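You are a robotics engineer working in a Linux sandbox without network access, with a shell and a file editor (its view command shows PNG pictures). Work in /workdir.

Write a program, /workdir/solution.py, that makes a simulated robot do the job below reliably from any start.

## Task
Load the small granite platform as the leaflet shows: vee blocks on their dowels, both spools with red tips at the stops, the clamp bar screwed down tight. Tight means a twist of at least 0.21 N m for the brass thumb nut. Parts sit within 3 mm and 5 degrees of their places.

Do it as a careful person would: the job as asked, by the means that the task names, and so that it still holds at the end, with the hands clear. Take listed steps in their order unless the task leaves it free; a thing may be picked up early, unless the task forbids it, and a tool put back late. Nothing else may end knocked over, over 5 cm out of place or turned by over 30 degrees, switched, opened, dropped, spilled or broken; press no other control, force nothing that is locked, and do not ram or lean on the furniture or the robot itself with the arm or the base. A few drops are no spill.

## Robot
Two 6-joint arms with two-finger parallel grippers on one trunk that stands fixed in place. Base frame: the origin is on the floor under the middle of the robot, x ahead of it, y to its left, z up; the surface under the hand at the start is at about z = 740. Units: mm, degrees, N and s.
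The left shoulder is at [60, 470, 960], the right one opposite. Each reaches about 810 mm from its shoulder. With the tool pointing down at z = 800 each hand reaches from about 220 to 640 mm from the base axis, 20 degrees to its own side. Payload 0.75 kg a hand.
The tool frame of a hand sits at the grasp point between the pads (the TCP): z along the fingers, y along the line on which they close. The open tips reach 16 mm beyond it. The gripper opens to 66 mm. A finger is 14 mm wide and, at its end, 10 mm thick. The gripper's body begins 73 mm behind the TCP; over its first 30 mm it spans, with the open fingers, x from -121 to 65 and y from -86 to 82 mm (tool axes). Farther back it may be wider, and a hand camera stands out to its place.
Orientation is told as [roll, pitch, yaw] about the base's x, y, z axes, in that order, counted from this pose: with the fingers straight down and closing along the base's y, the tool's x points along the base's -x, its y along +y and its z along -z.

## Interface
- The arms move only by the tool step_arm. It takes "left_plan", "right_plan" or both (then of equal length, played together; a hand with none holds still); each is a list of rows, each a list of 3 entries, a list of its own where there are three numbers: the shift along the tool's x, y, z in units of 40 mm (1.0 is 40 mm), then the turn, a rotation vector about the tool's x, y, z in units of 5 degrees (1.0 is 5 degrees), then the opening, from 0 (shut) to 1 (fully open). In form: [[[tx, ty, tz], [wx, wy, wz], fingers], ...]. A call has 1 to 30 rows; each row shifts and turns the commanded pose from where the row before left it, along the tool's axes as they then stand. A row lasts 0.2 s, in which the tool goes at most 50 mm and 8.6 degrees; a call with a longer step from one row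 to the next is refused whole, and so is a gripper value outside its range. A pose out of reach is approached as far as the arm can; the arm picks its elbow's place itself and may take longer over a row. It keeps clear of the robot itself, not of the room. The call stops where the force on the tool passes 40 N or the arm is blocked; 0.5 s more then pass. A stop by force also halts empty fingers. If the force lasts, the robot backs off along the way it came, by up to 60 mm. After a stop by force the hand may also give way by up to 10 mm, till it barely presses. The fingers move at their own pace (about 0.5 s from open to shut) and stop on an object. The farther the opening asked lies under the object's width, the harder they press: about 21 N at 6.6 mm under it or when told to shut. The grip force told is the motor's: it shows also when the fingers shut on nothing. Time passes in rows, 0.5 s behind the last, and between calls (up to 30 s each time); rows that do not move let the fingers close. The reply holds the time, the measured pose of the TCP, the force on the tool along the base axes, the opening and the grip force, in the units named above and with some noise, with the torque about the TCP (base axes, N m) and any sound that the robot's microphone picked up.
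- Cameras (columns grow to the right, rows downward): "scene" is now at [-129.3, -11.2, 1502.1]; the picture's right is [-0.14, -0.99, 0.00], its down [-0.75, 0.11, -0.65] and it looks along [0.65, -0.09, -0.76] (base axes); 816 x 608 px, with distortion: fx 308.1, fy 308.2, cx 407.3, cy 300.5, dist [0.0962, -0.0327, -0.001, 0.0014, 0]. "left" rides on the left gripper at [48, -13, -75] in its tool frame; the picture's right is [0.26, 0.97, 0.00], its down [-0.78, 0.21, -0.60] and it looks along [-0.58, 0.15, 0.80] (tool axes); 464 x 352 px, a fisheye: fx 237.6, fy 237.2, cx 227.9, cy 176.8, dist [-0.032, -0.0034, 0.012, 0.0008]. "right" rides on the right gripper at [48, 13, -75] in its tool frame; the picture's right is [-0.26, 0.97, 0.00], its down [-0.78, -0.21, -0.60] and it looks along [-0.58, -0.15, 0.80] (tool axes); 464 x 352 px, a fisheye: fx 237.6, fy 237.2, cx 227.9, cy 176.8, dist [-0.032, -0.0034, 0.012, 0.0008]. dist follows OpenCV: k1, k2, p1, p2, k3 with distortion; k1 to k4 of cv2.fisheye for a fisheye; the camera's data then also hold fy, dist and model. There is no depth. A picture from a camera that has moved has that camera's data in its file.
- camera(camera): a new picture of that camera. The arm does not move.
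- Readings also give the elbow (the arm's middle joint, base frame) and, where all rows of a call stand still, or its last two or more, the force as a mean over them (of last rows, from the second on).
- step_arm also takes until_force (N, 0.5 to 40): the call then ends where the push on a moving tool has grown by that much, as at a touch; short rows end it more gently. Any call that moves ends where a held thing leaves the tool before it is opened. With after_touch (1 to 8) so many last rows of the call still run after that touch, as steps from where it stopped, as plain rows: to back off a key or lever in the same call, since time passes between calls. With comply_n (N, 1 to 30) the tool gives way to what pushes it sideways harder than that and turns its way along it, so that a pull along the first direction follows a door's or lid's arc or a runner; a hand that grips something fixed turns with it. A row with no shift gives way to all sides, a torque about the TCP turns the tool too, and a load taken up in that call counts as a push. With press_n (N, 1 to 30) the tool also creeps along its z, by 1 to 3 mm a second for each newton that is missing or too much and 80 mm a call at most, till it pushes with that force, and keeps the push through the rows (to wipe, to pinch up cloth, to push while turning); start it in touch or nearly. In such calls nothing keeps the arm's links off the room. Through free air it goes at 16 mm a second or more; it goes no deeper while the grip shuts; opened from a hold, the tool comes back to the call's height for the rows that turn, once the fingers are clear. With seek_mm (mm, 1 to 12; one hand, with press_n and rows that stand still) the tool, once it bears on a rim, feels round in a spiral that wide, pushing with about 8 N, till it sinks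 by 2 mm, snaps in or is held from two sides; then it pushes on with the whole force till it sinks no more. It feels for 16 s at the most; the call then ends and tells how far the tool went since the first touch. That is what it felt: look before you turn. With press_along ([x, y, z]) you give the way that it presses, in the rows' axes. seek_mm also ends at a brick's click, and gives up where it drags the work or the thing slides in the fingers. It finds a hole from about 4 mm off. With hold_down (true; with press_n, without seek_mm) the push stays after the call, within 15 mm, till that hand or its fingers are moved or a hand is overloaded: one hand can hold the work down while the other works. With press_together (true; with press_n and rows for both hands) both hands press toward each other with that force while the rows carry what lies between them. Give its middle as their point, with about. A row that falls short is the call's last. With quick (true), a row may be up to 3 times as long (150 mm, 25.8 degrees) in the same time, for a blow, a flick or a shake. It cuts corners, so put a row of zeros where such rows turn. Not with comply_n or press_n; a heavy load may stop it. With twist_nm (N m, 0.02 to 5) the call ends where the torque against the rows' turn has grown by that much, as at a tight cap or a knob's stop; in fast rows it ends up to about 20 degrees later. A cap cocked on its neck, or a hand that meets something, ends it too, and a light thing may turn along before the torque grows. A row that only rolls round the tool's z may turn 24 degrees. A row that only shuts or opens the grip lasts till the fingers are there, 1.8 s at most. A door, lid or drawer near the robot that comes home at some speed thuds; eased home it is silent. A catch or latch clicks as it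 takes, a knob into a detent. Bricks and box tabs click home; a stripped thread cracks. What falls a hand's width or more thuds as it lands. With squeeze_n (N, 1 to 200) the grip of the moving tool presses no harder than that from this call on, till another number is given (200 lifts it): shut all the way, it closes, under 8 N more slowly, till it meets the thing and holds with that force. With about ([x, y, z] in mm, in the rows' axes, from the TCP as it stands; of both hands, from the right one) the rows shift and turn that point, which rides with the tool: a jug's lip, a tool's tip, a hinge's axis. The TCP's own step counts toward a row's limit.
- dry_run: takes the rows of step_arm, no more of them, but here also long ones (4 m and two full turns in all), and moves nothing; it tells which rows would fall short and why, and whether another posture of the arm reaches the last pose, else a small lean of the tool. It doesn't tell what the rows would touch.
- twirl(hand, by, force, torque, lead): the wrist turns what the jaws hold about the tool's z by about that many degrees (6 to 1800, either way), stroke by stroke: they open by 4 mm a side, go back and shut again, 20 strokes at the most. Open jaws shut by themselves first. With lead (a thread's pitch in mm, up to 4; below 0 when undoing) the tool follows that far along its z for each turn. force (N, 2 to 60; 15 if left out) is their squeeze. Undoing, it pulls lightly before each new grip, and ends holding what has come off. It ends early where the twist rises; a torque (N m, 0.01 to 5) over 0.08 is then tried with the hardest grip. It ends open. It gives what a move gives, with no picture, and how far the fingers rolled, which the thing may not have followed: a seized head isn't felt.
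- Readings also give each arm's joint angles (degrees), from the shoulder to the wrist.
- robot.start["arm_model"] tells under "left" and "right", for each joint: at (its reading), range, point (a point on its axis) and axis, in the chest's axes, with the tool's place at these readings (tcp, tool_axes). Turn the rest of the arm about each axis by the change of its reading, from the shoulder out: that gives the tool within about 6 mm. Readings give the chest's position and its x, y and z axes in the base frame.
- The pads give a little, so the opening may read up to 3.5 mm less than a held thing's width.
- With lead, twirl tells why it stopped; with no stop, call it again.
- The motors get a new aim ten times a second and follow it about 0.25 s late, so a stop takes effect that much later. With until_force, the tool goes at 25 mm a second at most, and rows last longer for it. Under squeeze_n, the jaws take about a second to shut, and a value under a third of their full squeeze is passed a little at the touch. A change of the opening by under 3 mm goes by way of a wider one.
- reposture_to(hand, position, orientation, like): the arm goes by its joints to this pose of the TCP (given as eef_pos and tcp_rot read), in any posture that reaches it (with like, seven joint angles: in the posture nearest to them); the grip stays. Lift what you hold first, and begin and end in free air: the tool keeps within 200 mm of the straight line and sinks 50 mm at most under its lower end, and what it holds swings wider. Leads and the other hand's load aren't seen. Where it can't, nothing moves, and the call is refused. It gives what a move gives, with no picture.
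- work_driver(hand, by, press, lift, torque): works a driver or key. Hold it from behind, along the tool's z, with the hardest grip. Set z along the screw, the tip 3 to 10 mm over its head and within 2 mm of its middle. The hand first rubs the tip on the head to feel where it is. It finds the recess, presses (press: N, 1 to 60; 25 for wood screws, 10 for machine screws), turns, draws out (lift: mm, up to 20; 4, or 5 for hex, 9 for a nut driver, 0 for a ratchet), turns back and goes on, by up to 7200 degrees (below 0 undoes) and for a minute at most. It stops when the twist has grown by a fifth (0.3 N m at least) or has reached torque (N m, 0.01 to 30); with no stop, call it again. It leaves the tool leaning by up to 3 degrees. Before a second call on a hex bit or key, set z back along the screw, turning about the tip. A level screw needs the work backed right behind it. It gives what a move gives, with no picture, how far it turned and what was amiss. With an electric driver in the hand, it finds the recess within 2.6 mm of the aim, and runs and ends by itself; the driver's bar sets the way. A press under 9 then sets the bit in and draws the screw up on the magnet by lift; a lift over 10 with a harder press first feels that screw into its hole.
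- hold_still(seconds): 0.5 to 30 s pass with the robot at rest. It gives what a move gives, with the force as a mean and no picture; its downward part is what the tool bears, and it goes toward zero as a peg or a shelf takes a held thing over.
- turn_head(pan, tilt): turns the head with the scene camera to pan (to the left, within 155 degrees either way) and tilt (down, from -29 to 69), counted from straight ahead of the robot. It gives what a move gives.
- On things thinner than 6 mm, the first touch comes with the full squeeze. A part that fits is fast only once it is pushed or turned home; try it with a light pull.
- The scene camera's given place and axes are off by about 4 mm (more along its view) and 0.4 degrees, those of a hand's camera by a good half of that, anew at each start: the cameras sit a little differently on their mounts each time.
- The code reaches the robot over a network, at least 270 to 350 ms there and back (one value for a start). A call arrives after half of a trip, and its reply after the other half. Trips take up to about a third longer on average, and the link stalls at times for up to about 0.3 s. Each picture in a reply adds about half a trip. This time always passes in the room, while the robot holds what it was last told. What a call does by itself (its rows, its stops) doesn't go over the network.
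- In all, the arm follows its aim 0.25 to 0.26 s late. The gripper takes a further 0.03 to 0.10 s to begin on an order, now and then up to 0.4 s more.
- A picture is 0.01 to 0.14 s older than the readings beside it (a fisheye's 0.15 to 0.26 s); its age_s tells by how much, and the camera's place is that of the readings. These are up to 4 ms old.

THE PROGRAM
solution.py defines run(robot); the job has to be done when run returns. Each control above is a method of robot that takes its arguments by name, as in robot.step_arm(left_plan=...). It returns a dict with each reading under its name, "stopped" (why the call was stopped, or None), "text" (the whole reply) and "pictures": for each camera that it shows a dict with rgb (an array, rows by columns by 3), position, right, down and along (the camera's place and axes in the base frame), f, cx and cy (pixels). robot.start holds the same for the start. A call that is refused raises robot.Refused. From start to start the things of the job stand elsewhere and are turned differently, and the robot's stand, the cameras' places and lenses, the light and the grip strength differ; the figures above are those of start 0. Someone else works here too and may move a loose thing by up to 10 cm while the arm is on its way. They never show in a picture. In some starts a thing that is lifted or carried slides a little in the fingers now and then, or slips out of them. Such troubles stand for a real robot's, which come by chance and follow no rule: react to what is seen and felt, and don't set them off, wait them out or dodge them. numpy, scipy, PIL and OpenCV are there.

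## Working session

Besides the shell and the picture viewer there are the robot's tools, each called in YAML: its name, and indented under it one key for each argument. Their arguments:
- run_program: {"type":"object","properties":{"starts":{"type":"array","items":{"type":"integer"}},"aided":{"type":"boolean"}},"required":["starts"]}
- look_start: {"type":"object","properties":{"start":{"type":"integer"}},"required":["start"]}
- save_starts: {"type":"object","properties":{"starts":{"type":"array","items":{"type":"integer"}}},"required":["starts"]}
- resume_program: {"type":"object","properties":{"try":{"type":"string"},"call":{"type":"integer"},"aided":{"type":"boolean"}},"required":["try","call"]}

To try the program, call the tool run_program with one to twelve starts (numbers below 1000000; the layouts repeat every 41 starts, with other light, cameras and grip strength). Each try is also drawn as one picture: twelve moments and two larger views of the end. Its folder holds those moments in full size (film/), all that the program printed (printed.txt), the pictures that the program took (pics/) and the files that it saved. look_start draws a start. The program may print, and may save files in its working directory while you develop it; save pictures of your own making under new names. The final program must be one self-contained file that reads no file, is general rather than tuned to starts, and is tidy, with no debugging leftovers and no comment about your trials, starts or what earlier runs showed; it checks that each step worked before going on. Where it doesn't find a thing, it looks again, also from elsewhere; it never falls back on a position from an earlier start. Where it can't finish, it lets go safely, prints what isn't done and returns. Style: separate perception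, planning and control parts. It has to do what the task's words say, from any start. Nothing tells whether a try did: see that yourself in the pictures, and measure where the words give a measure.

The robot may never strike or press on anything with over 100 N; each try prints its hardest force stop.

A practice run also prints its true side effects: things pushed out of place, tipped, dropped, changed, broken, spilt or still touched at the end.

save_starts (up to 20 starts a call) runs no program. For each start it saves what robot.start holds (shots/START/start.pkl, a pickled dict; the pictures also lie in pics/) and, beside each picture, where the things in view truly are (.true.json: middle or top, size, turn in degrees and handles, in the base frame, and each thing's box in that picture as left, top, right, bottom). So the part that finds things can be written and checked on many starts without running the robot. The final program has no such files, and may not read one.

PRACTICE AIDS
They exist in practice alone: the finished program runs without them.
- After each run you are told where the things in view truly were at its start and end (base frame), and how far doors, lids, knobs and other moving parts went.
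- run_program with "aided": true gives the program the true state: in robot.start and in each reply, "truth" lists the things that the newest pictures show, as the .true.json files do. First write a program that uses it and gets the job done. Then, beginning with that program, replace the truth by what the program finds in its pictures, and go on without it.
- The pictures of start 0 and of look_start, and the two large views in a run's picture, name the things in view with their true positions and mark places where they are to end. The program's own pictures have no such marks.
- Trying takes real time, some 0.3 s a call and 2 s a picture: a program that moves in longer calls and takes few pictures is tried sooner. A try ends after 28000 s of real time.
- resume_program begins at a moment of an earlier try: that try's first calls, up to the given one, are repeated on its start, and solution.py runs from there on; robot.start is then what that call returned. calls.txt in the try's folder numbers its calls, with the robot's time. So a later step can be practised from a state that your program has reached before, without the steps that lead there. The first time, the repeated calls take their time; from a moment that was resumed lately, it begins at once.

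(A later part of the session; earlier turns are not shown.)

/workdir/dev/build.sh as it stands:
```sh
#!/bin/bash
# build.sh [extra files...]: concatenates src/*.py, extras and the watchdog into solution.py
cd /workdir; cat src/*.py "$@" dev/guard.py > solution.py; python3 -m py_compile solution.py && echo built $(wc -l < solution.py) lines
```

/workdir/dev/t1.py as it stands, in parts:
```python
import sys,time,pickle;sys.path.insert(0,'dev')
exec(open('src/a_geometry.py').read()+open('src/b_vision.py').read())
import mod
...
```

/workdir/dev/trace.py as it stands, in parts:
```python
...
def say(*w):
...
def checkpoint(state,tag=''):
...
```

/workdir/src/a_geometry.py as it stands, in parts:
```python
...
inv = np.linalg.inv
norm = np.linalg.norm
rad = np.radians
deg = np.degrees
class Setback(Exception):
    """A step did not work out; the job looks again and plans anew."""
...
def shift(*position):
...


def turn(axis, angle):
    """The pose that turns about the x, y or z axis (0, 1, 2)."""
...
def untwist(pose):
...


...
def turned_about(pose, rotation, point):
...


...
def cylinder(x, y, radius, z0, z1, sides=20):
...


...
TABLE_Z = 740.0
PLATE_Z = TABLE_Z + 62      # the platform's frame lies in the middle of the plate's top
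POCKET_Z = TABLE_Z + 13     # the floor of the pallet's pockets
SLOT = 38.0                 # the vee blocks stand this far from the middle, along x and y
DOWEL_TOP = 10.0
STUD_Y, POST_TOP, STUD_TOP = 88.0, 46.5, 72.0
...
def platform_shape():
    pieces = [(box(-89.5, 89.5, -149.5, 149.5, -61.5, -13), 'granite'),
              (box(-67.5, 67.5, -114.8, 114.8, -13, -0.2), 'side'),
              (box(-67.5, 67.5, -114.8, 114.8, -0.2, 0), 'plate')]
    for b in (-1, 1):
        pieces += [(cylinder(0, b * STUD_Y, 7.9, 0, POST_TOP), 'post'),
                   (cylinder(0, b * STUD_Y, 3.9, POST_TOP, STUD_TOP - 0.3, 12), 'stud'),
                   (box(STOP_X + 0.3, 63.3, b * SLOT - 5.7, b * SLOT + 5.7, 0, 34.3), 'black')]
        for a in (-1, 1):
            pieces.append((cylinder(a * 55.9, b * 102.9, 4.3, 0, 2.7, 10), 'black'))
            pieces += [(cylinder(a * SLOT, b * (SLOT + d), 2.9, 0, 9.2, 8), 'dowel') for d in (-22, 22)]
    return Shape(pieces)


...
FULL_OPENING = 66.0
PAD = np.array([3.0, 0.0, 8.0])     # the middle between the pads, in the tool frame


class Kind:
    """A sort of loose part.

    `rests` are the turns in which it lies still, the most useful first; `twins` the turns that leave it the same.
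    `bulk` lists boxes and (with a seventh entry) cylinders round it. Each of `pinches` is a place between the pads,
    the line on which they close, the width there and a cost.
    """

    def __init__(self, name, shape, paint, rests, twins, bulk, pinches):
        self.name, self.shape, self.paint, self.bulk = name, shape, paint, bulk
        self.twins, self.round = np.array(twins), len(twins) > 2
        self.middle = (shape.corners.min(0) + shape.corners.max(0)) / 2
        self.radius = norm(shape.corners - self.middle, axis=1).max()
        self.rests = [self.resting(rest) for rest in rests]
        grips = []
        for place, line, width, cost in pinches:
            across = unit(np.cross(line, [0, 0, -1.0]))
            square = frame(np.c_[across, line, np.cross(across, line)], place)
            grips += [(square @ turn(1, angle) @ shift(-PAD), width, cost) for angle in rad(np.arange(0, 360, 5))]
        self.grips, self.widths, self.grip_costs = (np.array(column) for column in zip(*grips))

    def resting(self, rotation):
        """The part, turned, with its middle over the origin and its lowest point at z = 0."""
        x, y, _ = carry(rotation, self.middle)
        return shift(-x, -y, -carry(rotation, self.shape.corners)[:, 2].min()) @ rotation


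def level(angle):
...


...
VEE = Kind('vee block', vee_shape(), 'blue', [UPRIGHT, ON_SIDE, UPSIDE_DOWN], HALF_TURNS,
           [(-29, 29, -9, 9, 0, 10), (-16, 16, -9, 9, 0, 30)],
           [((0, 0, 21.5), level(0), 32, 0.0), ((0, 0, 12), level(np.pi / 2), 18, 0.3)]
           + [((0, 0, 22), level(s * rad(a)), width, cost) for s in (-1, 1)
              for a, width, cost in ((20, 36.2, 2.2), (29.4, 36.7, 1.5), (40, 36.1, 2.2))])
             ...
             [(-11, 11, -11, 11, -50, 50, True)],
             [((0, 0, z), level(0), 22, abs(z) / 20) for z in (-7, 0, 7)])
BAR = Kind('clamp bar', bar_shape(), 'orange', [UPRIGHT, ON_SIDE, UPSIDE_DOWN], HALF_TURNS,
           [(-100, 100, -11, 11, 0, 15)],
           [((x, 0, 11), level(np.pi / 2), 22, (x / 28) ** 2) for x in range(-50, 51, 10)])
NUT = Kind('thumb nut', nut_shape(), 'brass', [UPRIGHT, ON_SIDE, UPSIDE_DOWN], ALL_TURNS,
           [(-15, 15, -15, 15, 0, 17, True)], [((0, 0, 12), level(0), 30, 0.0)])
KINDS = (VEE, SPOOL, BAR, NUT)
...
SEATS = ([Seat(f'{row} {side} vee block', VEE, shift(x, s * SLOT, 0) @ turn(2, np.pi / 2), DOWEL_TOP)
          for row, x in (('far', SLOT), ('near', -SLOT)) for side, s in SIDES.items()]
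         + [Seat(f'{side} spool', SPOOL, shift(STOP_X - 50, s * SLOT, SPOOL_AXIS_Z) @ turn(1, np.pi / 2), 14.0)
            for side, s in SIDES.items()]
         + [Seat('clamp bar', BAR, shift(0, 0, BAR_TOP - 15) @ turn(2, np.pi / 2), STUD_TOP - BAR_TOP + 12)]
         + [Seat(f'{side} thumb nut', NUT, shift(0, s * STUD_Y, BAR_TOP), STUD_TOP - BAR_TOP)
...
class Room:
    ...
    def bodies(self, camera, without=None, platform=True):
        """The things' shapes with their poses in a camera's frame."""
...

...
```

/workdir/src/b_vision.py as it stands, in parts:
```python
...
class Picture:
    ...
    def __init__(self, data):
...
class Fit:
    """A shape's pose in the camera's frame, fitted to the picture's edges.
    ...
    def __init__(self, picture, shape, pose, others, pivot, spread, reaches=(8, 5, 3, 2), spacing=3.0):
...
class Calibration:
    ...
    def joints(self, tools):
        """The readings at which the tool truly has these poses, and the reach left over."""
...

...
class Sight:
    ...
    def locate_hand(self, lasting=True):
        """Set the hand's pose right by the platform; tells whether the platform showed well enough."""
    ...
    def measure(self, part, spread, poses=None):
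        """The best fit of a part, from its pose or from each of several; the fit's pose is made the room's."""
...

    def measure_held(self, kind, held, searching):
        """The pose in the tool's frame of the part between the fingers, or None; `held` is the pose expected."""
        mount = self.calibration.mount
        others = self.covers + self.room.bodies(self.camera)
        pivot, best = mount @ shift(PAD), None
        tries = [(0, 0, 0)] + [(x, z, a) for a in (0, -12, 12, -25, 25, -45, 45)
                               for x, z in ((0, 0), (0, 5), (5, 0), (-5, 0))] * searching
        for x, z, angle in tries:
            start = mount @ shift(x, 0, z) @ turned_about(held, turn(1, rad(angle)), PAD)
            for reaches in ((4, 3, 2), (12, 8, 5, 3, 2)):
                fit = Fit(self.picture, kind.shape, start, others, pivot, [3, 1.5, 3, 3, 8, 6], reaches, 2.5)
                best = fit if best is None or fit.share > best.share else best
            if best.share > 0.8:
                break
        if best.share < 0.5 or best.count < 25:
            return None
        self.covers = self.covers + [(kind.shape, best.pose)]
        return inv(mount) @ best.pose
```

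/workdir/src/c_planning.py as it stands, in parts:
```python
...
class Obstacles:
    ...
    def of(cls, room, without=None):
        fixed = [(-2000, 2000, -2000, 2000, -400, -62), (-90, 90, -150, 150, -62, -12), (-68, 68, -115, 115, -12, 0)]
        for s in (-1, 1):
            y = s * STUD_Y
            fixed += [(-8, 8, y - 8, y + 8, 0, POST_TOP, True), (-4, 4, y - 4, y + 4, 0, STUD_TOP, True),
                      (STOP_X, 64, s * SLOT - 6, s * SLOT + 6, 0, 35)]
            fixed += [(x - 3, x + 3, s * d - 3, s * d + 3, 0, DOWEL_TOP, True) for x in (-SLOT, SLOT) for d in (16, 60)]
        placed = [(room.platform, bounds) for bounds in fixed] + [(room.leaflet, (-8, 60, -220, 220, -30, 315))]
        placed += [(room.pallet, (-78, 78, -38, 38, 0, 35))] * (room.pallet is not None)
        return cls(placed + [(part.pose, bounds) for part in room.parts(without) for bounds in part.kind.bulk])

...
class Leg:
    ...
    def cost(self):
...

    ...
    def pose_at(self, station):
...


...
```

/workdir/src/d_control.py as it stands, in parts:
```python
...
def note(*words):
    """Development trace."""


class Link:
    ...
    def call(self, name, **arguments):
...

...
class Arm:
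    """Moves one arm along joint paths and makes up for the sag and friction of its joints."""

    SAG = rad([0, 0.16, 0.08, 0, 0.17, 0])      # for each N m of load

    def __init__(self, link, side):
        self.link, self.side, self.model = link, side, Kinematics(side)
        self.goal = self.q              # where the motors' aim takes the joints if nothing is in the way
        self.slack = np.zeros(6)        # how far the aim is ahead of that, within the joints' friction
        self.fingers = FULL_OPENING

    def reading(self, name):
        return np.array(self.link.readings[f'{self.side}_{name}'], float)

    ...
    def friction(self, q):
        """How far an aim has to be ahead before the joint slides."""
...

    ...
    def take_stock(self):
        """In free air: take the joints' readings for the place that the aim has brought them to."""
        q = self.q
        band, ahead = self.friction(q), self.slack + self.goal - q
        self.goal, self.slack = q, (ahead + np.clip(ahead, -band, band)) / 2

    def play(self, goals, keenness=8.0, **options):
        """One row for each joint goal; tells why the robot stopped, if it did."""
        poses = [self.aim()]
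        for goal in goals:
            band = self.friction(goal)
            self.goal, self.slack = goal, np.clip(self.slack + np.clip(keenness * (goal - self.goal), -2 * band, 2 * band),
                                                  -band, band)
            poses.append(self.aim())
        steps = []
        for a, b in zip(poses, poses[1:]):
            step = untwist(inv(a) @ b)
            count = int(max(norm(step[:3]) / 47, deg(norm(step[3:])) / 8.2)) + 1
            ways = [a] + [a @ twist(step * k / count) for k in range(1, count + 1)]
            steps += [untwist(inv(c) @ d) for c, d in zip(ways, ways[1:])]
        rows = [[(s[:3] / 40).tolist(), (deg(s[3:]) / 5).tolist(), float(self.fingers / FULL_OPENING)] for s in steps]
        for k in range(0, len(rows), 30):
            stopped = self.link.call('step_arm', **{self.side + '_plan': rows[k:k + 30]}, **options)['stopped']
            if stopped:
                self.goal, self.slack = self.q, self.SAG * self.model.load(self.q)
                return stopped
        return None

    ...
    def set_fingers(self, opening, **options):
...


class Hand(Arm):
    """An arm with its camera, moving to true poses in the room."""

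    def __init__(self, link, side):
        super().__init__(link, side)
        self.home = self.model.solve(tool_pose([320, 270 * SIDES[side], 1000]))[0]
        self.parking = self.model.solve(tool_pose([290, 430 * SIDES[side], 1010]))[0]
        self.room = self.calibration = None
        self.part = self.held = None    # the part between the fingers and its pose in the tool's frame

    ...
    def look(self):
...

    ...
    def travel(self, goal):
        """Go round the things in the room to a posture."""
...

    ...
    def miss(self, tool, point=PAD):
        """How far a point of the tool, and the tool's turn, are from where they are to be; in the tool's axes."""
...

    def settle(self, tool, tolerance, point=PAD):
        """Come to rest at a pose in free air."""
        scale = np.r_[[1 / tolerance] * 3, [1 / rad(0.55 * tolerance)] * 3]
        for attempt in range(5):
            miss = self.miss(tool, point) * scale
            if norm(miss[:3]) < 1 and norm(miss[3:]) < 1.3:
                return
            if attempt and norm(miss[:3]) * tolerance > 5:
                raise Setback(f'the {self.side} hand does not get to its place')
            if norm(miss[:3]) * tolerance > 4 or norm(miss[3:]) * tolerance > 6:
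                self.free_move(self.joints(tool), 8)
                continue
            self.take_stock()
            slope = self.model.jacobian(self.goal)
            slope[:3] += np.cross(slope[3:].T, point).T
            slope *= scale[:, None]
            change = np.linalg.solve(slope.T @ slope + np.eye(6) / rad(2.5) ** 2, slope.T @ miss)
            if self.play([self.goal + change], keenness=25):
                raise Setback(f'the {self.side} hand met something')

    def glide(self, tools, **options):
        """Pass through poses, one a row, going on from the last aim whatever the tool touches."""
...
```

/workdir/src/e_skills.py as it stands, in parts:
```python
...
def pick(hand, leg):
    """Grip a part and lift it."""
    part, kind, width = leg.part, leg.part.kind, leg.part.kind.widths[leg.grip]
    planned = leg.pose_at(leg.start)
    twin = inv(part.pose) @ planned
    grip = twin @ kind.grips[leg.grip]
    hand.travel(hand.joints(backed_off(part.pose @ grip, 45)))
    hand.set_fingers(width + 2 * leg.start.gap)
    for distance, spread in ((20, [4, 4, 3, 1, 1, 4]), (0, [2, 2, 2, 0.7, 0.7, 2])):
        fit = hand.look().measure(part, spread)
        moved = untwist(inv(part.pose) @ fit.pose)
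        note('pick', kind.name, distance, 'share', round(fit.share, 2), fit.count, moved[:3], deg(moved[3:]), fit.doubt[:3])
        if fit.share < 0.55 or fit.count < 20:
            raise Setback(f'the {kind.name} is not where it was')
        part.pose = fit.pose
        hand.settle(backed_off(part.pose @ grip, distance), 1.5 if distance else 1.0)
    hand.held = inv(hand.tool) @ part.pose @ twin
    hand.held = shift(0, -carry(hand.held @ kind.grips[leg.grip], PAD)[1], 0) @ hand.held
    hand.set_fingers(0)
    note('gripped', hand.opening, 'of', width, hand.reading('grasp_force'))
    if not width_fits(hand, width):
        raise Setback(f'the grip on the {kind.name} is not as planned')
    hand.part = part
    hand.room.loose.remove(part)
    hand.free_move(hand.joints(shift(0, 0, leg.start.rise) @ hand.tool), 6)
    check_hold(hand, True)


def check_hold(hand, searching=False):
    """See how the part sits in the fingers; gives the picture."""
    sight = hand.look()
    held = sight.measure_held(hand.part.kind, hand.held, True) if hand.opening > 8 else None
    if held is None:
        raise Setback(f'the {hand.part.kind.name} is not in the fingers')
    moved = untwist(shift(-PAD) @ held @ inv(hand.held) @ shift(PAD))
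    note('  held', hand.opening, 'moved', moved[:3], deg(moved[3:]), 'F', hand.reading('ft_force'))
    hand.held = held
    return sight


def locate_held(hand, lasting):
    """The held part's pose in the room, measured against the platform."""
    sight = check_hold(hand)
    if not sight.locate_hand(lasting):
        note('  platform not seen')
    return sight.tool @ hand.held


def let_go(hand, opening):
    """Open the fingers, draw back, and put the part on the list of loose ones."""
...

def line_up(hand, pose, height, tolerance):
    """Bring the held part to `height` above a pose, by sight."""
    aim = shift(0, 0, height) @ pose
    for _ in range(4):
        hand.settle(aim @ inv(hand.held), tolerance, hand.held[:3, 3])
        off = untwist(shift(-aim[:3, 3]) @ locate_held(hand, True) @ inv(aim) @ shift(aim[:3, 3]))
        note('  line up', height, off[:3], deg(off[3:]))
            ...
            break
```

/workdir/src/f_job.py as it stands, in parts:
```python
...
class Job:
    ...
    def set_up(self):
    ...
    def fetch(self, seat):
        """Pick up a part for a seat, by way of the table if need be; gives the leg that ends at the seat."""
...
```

View /workdir/pics/m.png

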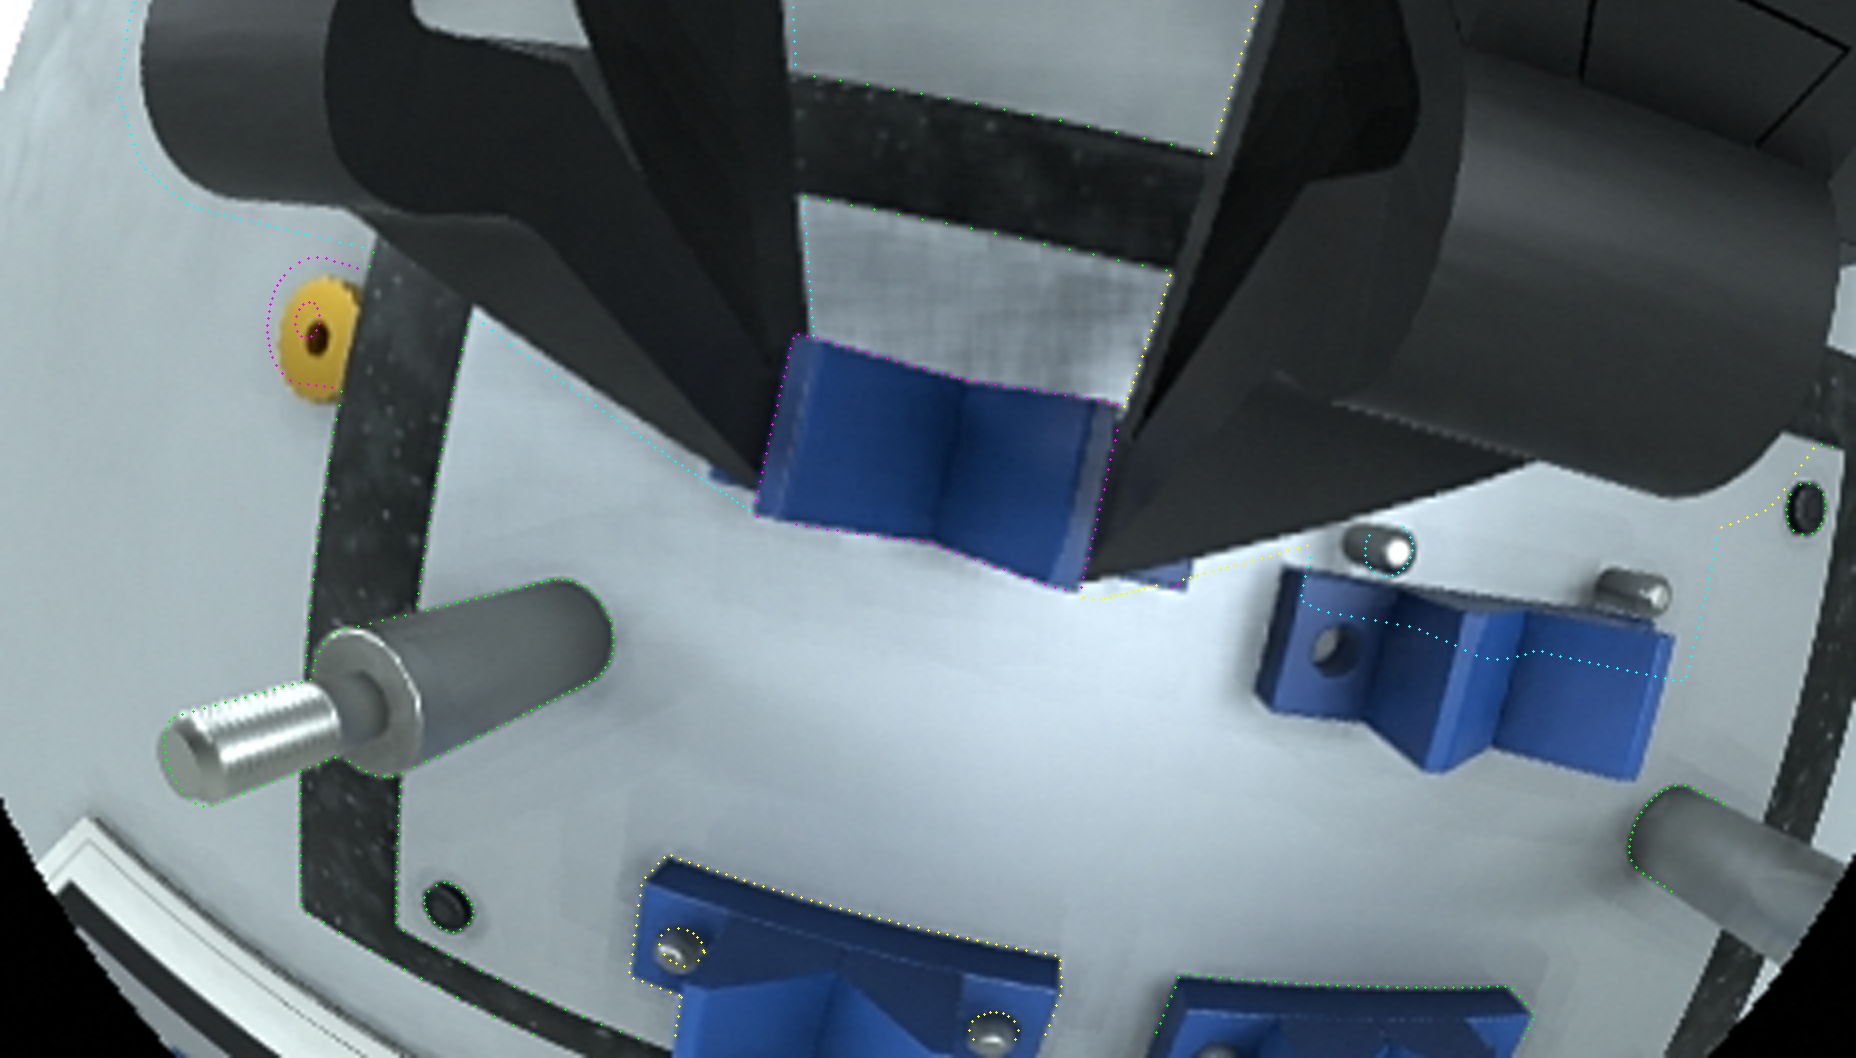

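```bash
cd /workdir; python3 - <<'EOF'
def sub(f,a,b):
    s=open(f).read();assert a in s,(f,a);open(f,'w').write(s.replace(a,b))
g='src/a_geometry.py'
sub(g,"PLATE_Z = TABLE_Z + 62 ","PLATE_Z = TABLE_Z + 68 ")
sub(g,"DOWEL_TOP = 10.0","DOWEL_TOP = 14.0")
sub(g,"""            pieces += [(cylinder(a * SLOT, b * (SLOT + d), 2.9, 0, 9.2, 8), 'dowel') for d in (-22, 22)]""",
"""            pieces += [(cylinder(a * SLOT, b * (SLOT + d), 2.9, 0, 11.5, 8), 'dowel') for d in (-22, 22)]""")
sub(g,"""    the line on which they close, the width there and a cost.""","""    how far behind the fingertips it is, the line on which they close, the width there and a cost.""")
sub(g,"for place, line, width, cost in pinches:","for place, depth, line, width, cost in pinches:")
sub(g,"""            grips += [(square @ turn(1, angle) @ shift(-PAD), width, cost) for angle in rad(np.arange(0, 360, 5))]""",
"""            grips += [(square @ turn(1, angle) @ shift([0, 0, depth] - TIP), width, cost)
                      for angle in rad(np.arange(0, 360, 5))]""")
sub(g,"""PAD = np.array([3.0, 0.0, 8.0])     # the middle between the pads, in the tool frame""",
"""PAD = np.array([3.0, 0.0, 8.0])     # the middle between the pads, in the tool frame
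TIP = np.array([3.4, 0.0, 15.4])    # the middle between the fingers' ends""")
sub(g,"""           [((0, 0, 21.5), level(0), 32, 0.0), ((0, 0, 12), level(np.pi / 2), 18, 0.3)]
           + [((0, 0, 22), level(s * rad(a)), width, cost) for s in (-1, 1)""","""           [((0, 0, 24), 5, level(0), 32, 0.0), ((0, 0, 12), 6, level(np.pi / 2), 18, 0.3)]
           + [((0, 0, 20), 2.5, level(s * rad(a)), width, cost) for s in (-1, 1)""")
sub(g,"((0, 0, z), level(0), 22, abs(z) / 20)","((0, 0, z), 6.5, level(0), 22, abs(z) / 20)")
sub(g,"((x, 0, 11), level(np.pi / 2), 22,","((x, 0, 11), 6, level(np.pi / 2), 22,")
sub(g,"[((0, 0, 12), level(0), 30, 0.0)]","[((0, 0, 11), 4, level(0), 30, 0.0)]")
sub('src/c_planning.py',"[(-2000, 2000, -2000, 2000, -400, -62), (-90, 90, -150, 150, -62, -12),","[(-2000, 2000, -2000, 2000, -400, -68), (-90, 90, -150, 150, -68, -12),")
v='src/b_vision.py'
s=open(v).read();i=s.index("    def measure_held(")
s=s[:i]+'''    def measure_held(self, kind, gripped):
        """The pose in the tool's frame of the part between the fingers, and whether it has left the pose `gripped`."""
        mount = self.calibration.mount
        others = self.covers + self.room.bodies(self.camera)

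        def fit_from(pose, spread):
            fits = (Fit(self.picture, kind.shape, mount @ pose, others, mount @ shift(PAD), spread, reaches, 2.5)
                    for reaches in ((4, 3, 2), (12, 8, 5, 3, 2)))
            return max(fits, key=lambda fit: fit.share)

        best = steady = fit_from(gripped, [2, 1, 2, 0.6, 2, 2])
        for angle in (0, -12, 12, -25, 25, -45, 45):
            for x, z in ((0, 0), (0, 5), (5, 0), (-5, 0)):
                if best.share < 0.8:
                    fit = fit_from(shift(x, 0, z) @ turned_about(gripped, turn(1, rad(angle)), PAD), [3, 1.5, 3, 3, 8, 6])
                    best = fit if fit.share > best.share + 0.05 else best
        if best.share < 0.5 or best.count < 25:
            return None, True
        self.covers = self.covers + [(kind.shape, best.pose)]
        return inv(mount) @ best.pose, best is not steady
'''
open(v,'w').write(s)
c='src/d_control.py'
sub(c,'''        band, ahead = self.friction(q), self.slack + self.goal - q
        self.goal, self.slack = q, (ahead + np.clip(ahead, -band, band)) / 2
''','''        note('      stock', deg(q - self.goal).round(2).tolist())
        self.goal, self.slack = q, self.slack + np.clip((self.goal - q) / 2, -self.TREMOR, self.TREMOR)
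''')
sub(c,'''    def __init__(self, link, side):
        self.link, self.side, self.model''','''    def __init__(self, link, side):
        self.link, self.side, self.model''')
sub(c,"# for each N m of load\n","# for each N m of load\n    TREMOR = rad(0.1)\n")
sub(c,"        for attempt in range(5):","        for attempt in range(4):")
sub(c,"self.part = self.held = None    # the part between the fingers and its pose in the tool's frame","self.part = None                # the part between the fingers\n        self.gripped = self.held = None     # its pose in the tool's frame when it was gripped, and as last seen")
e='src/e_skills.py'
sub(e,'''    hand.set_fingers(0)
    note('gripped\'''','''    hand.gripped = hand.held
    hand.close_on(width)
    note('gripped\'''')
sub(e,"    check_hold(hand, True)\n","    check_hold(hand)\n    hand.gripped = hand.held\n")
sub(e,"def check_hold(hand, searching=False):","def check_hold(hand):")
sub(e,"held = sight.measure_held(hand.part.kind, hand.held, True) if hand.opening > 8 else None","held, slid = sight.measure_held(hand.part.kind, hand.gripped) if hand.opening > 8 else (None, True)")
sub(e,"    hand.held = held\n    return sight","    hand.held, hand.gripped = held, held if slid else hand.gripped\n    return sight")
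sub(e,"'moved', moved[:3], deg(moved[3:]), 'F'","'SLID' * slid, 'moved', moved[:3], deg(moved[3:]), 'F'")
sub(c,'''class Hand(Arm):''','''    def close_on(self, width):
        """Shut the fingers, slowly where they meet a thing of about this width."""
        rows = [[[0, 0, 0], [0, 0, 0], max(opening, 0) / FULL_OPENING] for opening in (width + 2, width - 3, 0)]
        self.link.call('step_arm', **{self.side + '_plan': rows})
        self.fingers = 0.0


class Hand(Arm):''')
s=open(c).read().replace("**options)\n\n\n    def close_on","**options)\n\n    def close_on");open(c,'w').write(s)
s=open(e).read();i=s.index("def line_up(")
s=s[:i]+'''def offset(pose, aim):
    """How far a pose is shifted and turned from an aim, in the room's axes."""
    return untwist(shift(-aim[:3, 3]) @ pose @ inv(aim) @ shift(aim[:3, 3]))


def line_up(hand, aim, tolerance, reach):
    """Bring the held part to a pose in free air, by sight; its points up to `reach` from its middle count."""
    for _ in range(5):
        hand.settle(aim @ inv(hand.held), 1.5, hand.held[:3, 3], True)
        off = offset(locate_held(hand, True), aim)
        note('  line up', off[:3], deg(off[3:]))
        if norm(off[:2]) + 0.5 * reach * abs(off[5]) < tolerance and abs(off[2]) + reach * norm(off[3:5]) < 2.5:
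            break


def move_held(hand, pose, heights):
    """Take the held part through heights above a pose; gives how far it then is from the pose, by sight."""
    hand.glide([shift(0, 0, z) @ pose @ inv(hand.held) for z in heights])
    local = hand.calibration.local
    off = offset(locate_held(hand, False), pose)
    hand.calibration.local = local
    note('  at', heights[-1], off[:3], deg(off[3:]), hand.reading('ft_force'))
    return off


NUDGES = [(0, 0)] * 3 + [(1, 0), (-1, 0), (0, 1), (0, -1), (0, 0), (1, 1), (-1, -1), (1, -1), (-1, 1)]


def thread_on(hand, pose, rise, reach):
    """Lower the held part until its holes have passed the tips of the pins, which are `rise` above its seat."""
    for x, y in NUDGES:
        aim = shift(x, y, 0) @ pose
        line_up(hand, shift(0, 0, rise + 3.5) @ aim, 1.0, reach)
        hand.take_stock()
        off = move_held(hand, aim, rise + np.array([2, 0.5, -1, -2.5, -4, -6]))
        if off[2] + reach * norm(off[3:5]) < rise - 2:
            return
        hand.glide([shift(0, 0, rise + 4) @ aim @ inv(hand.held)])
    raise Setback(f'the {hand.part.kind.name} does not go on')


def bring_over(hand, pose, height):
    """Carry the held part to a height above a pose on the platform."""
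    hand.travel(hand.joints(shift(0, 0, height) @ pose @ inv(hand.held)))
    locate_held(hand, True)


def seat_vee(hand, leg):
    pose, rise = leg.pose_at(leg.end), leg.seat.rise
    bring_over(hand, pose, rise + 18)
    thread_on(hand, pose, rise, 22)
    move_held(hand, pose, [6, 4, 2, 0, -1.5])
    return let_go(hand, VEE.widths[leg.grip] + 2 * leg.end.gap)
'''
open(e,'w').write(s)
sub(c,"def settle(self, tool, tolerance, point=PAD):\n        \"\"\"Come to rest at a pose in free air.\"\"\"","def settle(self, tool, tolerance, point=PAD, once=False):\n        \"\"\"Come to rest at a pose in free air; with `once`, one small step is made however near it is.\"\"\"")
sub(c,"            if norm(miss[:3]) < 1 and norm(miss[3:]) < 1.3:","            if norm(miss[:3]) < 1 and norm(miss[3:]) < 1.3 and (attempt or not once):")
EOF
cat > dev/x2.py <<'EOF'

LIMIT=900
def run(robot):
    job=Job(robot);job.set_up();checkpoint(job,'set up')
    for seat in SEATS[:4]:
        leg=job.fetch(seat);hand=leg.hand;pose=leg.pose_at(leg.end)
        part=seat_vee(hand,leg)
        s=hand.look();s.locate_hand();part.pose=pose;f=s.measure(part,[2,2,4,3,3,3]);o=offset(f.pose,pose)
        say('placed',seat.name,hand.side,leg.grip//72,leg.grip%72*5,round(f.share,2),o[:3],deg(o[3:]))
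        job.room.loose.remove(part);job.room.seated[seat]=part
        checkpoint(job,seat.name)
EOF
dev/build.sh dev/trace.py dev/x2.py
```

```text
built 1652 lines
```

run_program:
  starts: [18,17,0,1,2]

```text
start 18: the program crashed; ended at 434 s after 296 calls; force stops 0; side effects: pf vee1 is still touched; picture: runs/013_start18/film.png
truly, at the start (base frame, mm): blue vee block middle [364.0, 433.0, 755.0], turned 118.0 degrees; blue vee block middle [322.0, 217.0, 755.0], turned -14.0 degrees; blue vee block middle [558.0, 233.0, 755.0], turned -164.0 degrees; blue vee block middle [438.0, 298.0, 755.0], turned -169.0 degrees; red-tipped spool middle [338.0, 135.0, 803.0], turned -89.0 degrees; red-tipped spool middle [339.0, 65.0, 803.0], turned -89.0 degrees; orange clamp bar middle [351.0, -220.0, 747.0], turned 126.0 degrees; brass thumb nut middle [469.0, -185.0, 748.0], turned -55.0 degrees; brass thumb nut middle [343.0, -365.0, 748.0], turned -176.0 degrees; twin spool pallet middle [338.0, 100.0, 757.0], turned -89.0 degrees
truly, at the end (base frame, mm): blue vee block middle [533.0, 48.0, 823.0], turned -90.0 degrees; blue vee block middle [458.0, 45.0, 847.0], turned 90.0 degrees; blue vee block middle [558.0, 233.0, 755.0], turned -164.0 degrees; blue vee block middle [533.0, -28.0, 823.0], turned -90.0 degrees; red-tipped spool middle [338.0, 135.0, 803.0], turned -89.0 degrees; red-tipped spool middle [339.0, 65.0, 803.0], turned -89.0 degrees; orange clamp bar middle [351.0, -220.0, 747.0], turned 126.0 degrees; brass thumb nut middle [469.0, -185.0, 748.0], turned -55.0 degrees; brass thumb nut middle [343.0, -365.0, 748.0], turned -176.0 degrees; twin spool pallet middle [338.0, 100.0, 757.0], turned -89.0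 degrees; leaflet middle [768.0, -92.0, 873.0], turned -93.0 degrees
[91 149.9] placed far left vee block left 0 25 0.98 [ 0.4 -0.1 -1.1] [ 0.4 -0.5  0.1]
[170 266.4] placed far right vee block left 3 35 1.0 [ 0.  -0.2 -1.4] [ 0.2  0.2 -0. ]
real 705 cpu 55
Traceback (most recent call last):
  File "solution.py", line 1649, in run
    _plain_run(robot)
    ~~~~~~~~~~^^^^^^^
  File "solution.py", line 1627, in run
    part=seat_vee(hand,leg)
  File "solution.py", line 1506, in seat_vee
    thread_on(hand, pose, rise, 22)
    ~~~~~~~~~^^^^^^^^^^^^^^^^^^^^^^
  File "solution.py", line 1488, in thread_on
    line_up(hand, shift(0, 0, rise + 3.5) @ aim, 1.0, reach)
    ~~~~~~~^^^^^^^^^^^^^^^^^^^^^^^^^^^^^^^^^^^^^^^^^^^^^^^^^
  File "solution.py", line 1464, in line_up
    hand.settle(aim @ inv(hand.held), 1.5, hand.held[:3, 3], True)
    ~~~~~~~~~~~^^^^^^^^^^^^^^^^^^^^^^^^^^^^^^^^^^^^^^^^^^^^^^^^^^^
  File "solution.py", line 1327, in settle
    raise Setback(f'the {self.side} hand does not get to its place')
<run_path>.Setback: the left hand does not get to its place

start 17: the program crashed; ended at 172 s after 93 calls; force stops 0; side effects: pf vee2 is still touched; picture: runs/013_start17/film.png
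truly, at the start (base frame, mm): blue vee block middle [310.0, 313.0, 755.0], turned 136.0 degrees; blue vee block middle [314.0, 107.0, 755.0], turned 25.0 degrees; blue vee block middle [451.0, 347.0, 755.0], turned -21.0 degrees; blue vee block middle [387.0, 150.0, 755.0], turned 108.0 degrees; red-tipped spool middle [336.0, 3.0, 803.0], turned -117.0 degrees; red-tipped spool middle [305.0, -60.0, 803.0], turned -117.0 degrees; orange clamp bar middle [369.0, -328.0, 747.0], turned 109.0 degrees; brass thumb nut middle [279.0, -167.0, 748.0], turned -147.0 degrees; brass thumb nut middle [434.0, -171.0, 748.0], turned 136.0 degrees; twin spool pallet middle [321.0, -28.0, 757.0], turned -117.0 degrees; leaflet middle [700.0, -80.0, 873.0], turned -104.0 degrees
truly, at the end (base frame, mm): blue vee block middle [533.0, 48.0, 823.0], turned -90.0 degrees; blue vee block middle [314.0, 107.0, 755.0], turned 25.0 degrees; blue vee block middle [533.0, -33.0, 847.0], turned 90.0 degrees; blue vee block middle [387.0, 150.0, 755.0], turned 108.0 degrees; red-tipped spool middle [336.0, 3.0, 803.0], turned -117.0 degrees; red-tipped spool middle [305.0, -60.0, 803.0], turned -117.0 degrees; orange clamp bar middle [369.0, -328.0, 747.0], turned 109.0 degrees; brass thumb nut middle [279.0, -167.0, 748.0], turned -147.0 degrees; brass thumb nut middle [434.0, -171.0, 748.0], turned 136.0 degrees; leaflet middle [700.0, -80.0, 873.0], turned -104.0 degrees; twin spool pallet middle [321.0, -28.0, 757.0], turned -117.0 degrees
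[67 119.6] placed far left vee block left 0 25 0.98 [ 0.6 -0.2 -2. ] [ 0.2 -1.7  0.3]
real 274 cpu 20
Traceback (most recent call last):
  File "solution.py", line 1649, in run
    _plain_run(robot)
    ~~~~~~~~~~^^^^^^^
  File "solution.py", line 1627, in run
    part=seat_vee(hand,leg)
  File "solution.py", line 1506, in seat_vee
    thread_on(hand, pose, rise, 22)
    ~~~~~~~~~^^^^^^^^^^^^^^^^^^^^^^
  File "solution.py", line 1488, in thread_on
    line_up(hand, shift(0, 0, rise + 3.5) @ aim, 1.0, reach)
    ~~~~~~~^^^^^^^^^^^^^^^^^^^^^^^^^^^^^^^^^^^^^^^^^^^^^^^^^
  File "solution.py", line 1464, in line_up
    hand.settle(aim @ inv(hand.held), 1.5, hand.held[:3, 3], True)
    ~~~~~~~~~~~^^^^^^^^^^^^^^^^^^^^^^^^^^^^^^^^^^^^^^^^^^^^^^^^^^^
  File "solution.py", line 1327, in settle
    raise Setback(f'the {self.side} hand does not get to its place')
<run_path>.Setback: the left hand does not get to its place

start 0: the program ran to its end; ended at 354 s after 203 calls; force stops 0; side effects: none; picture: runs/013_start0/film.png
truly, at the start (base frame, mm): blue vee block middle [349.0, 316.0, 755.0], turned 57.0 degrees; blue vee block middle [305.0, 144.0, 755.0], turned 158.0 degrees; blue vee block middle [477.0, 176.0, 755.0], turned -23.0 degrees; blue vee block middle [378.0, 89.0, 755.0], turned 134.0 degrees; red-tipped spool middle [347.0, -19.0, 803.0], turned -115.0 degrees; red-tipped spool middle [318.0, -83.0, 803.0], turned -115.0 degrees; orange clamp bar middle [418.0, -339.0, 747.0], turned 81.0 degrees; brass thumb nut middle [282.0, -447.0, 748.0], turned 137.0 degrees; brass thumb nut middle [534.0, -240.0, 748.0], turned 51.0 degrees; twin spool pallet middle [332.0, -51.0, 757.0], turned -115.0 degrees
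truly, at the end (base frame, mm): blue vee block middle [457.0, -2.0, 823.0], turned -90.0 degrees; blue vee block middle [533.0, -2.0, 823.0], turned 90.0 degrees; blue vee block middle [457.0, -78.0, 823.0], turned -90.0 degrees; blue vee block middle [533.0, -78.0, 823.0], turned 90.0 degrees; red-tipped spool middle [347.0, -19.0, 803.0], turned -115.0 degrees; red-tipped spool middle [318.0, -83.0, 803.0], turned -115.0 degrees; orange clamp bar middle [418.0, -339.0, 747.0], turned 81.0 degrees; brass thumb nut middle [282.0, -447.0, 748.0], turned 137.0 degrees; brass thumb nut middle [534.0, -240.0, 748.0], turned 51.0 degrees; twin spool pallet middle [332.0, -51.0, 757.0], turned -115.0 degrees; leaflet middle [764.0, -32.0, 873.0], turned -99.0 degrees; new element middle [375.0, 730.0, 771.0], turned -90.0 degrees
[49 99.4] placed far left vee block right 6 330 1.0 [ 0.6  0.  -0.7] [-0.4  0.8 -0.4]
[84 157.4] placed far right vee block right 0 25 0.99 [ 0.4  0.1 -1.4] [-0.2 -1.  -0.2]
[145 242.5] placed near left vee block left 0 20 1.0 [-0.1 -0.1 -1.8] [-0.1  0.2 -0.1]
[203 353.1] placed near right vee block right 0 0 0.96 [ 0.2  0.  -1. ] [ 0.3  0.5 -0.1]
real 533 cpu 43

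start 1: the program crashed; ended at 105 s after 46 calls; force stops 0; side effects: pf vee2 is still touched; picture: runs/013_start1/film.png
truly, at the start (base frame, mm): blue vee block middle [371.0, 287.0, 755.0], turned 112.0 degrees; blue vee block middle [490.0, 155.0, 755.0], turned -44.0 degrees; blue vee block middle [670.0, 376.0, 755.0], turned -108.0 degrees; blue vee block middle [692.0, 226.0, 755.0], turned 153.0 degrees; red-tipped spool middle [388.0, 51.0, 803.0], turned -77.0 degrees; red-tipped spool middle [403.0, -17.0, 803.0], turned -77.0 degrees; orange clamp bar middle [505.0, -260.0, 747.0], turned 160.0 degrees; brass thumb nut middle [423.0, -421.0, 748.0], turned -14.0 degrees; brass thumb nut middle [487.0, -56.0, 748.0], turned 103.0 degrees; twin spool pallet middle [395.0, 17.0, 757.0], turned -77.0 degrees
truly, at the end (base frame, mm): blue vee block middle [371.0, 287.0, 755.0], turned 112.0 degrees; blue vee block middle [490.0, 155.0, 755.0], turned -44.0 degrees; blue vee block middle [629.0, 0.0, 837.0], turned -89.0 degrees; blue vee block middle [692.0, 226.0, 755.0], turned 153.0 degrees; red-tipped spool middle [388.0, 51.0, 803.0], turned -77.0 degrees; red-tipped spool middle [403.0, -17.0, 803.0], turned -77.0 degrees; orange clamp bar middle [505.0, -260.0, 747.0], turned 160.0 degrees; brass thumb nut middle [423.0, -421.0, 748.0], turned -14.0 degrees; brass thumb nut middle [487.0, -56.0, 748.0], turned 103.0 degrees; leaflet middle [855.0, -108.0, 873.0], turned -99.0 degrees; twin spool pallet middle [395.0, 17.0, 757.0], turned -77.0 degrees
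real 166 cpu 26
Traceback (most recent call last):
  File "solution.py", line 1649, in run
    _plain_run(robot)
    ~~~~~~~~~~^^^^^^^
  File "solution.py", line 1627, in run
    part=seat_vee(hand,leg)
  File "solution.py", line 1506, in seat_vee
    thread_on(hand, pose, rise, 22)
    ~~~~~~~~~^^^^^^^^^^^^^^^^^^^^^^
  File "solution.py", line 1488, in thread_on
    line_up(hand, shift(0, 0, rise + 3.5) @ aim, 1.0, reach)
    ~~~~~~~^^^^^^^^^^^^^^^^^^^^^^^^^^^^^^^^^^^^^^^^^^^^^^^^^
  File "solution.py", line 1464, in line_up
    hand.settle(aim @ inv(hand.held), 1.5, hand.held[:3, 3], True)
    ~~~~~~~~~~~^^^^^^^^^^^^^^^^^^^^^^^^^^^^^^^^^^^^^^^^^^^^^^^^^^^
  File "solution.py", line 1327, in settle
    raise Setback(f'the {self.side} hand does not get to its place')
<run_path>.Setback: the left hand does not get to its place

start 2: the program ran to its end; ended at 349 s after 194 calls; force stops 0; side effects: none; picture: runs/013_start2/film.png
truly, at the start (base frame, mm): blue vee block middle [411.0, 341.0, 755.0], turned 15.0 degrees; blue vee block middle [486.0, 194.0, 755.0], turned -108.0 degrees; blue vee block middle [538.0, 338.0, 755.0], turned -148.0 degrees; blue vee block middle [395.0, 236.0, 755.0], turned -117.0 degrees; red-tipped spool middle [392.0, 81.0, 803.0], turned -114.0 degrees; red-tipped spool middle [363.0, 17.0, 803.0], turned -114.0 degrees; orange clamp bar middle [465.0, -376.0, 747.0], turned -153.0 degrees; brass thumb nut middle [351.0, -177.0, 748.0], turned 34.0 degrees; brass thumb nut middle [393.0, -256.0, 748.0], turned 118.0 degrees; twin spool pallet middle [378.0, 49.0, 757.0], turned -114.0 degrees
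truly, at the end (base frame, mm): blue vee block middle [583.0, 48.0, 823.0], turned -90.0 degrees; blue vee block middle [507.0, -28.0, 823.0], turned -90.0 degrees; blue vee block middle [583.0, -28.0, 823.0], turned -90.0 degrees; blue vee block middle [507.0, 48.0, 823.0], turned 90.0 degrees; red-tipped spool middle [392.0, 81.0, 803.0], turned -114.0 degrees; red-tipped spool middle [363.0, 17.0, 803.0], turned -114.0 degrees; orange clamp bar middle [465.0, -376.0, 747.0], turned -153.0 degrees; brass thumb nut middle [351.0, -177.0, 748.0], turned 34.0 degrees; brass thumb nut middle [393.0, -256.0, 748.0], turned 118.0 degrees; twin spool pallet middle [378.0, 49.0, 757.0], turned -114.0 degrees; leaflet middle [841.0, -53.0, 873.0], turned -89.0 degrees
[49 112.3] placed far left vee block left 4 330 0.93 [ 0.5 -0.5 -0.7] [ 0.3 -0.   1. ]
[79 181.9] placed far right vee block left 3 315 0.95 [ 1.5 -0.9 -0.8] [0.2 0.2 0.4]
[157 287.3] placed near left vee block left 0 15 1.0 [-0.4  0.3 -1. ] [ 0.1  0.9 -0.1]
[194 348.3] placed near right vee block left 1 320 0.97 [ 0.4 -1.3 -0.3] [-0.2 -0.  -0. ]
real 573 cpu 70
```

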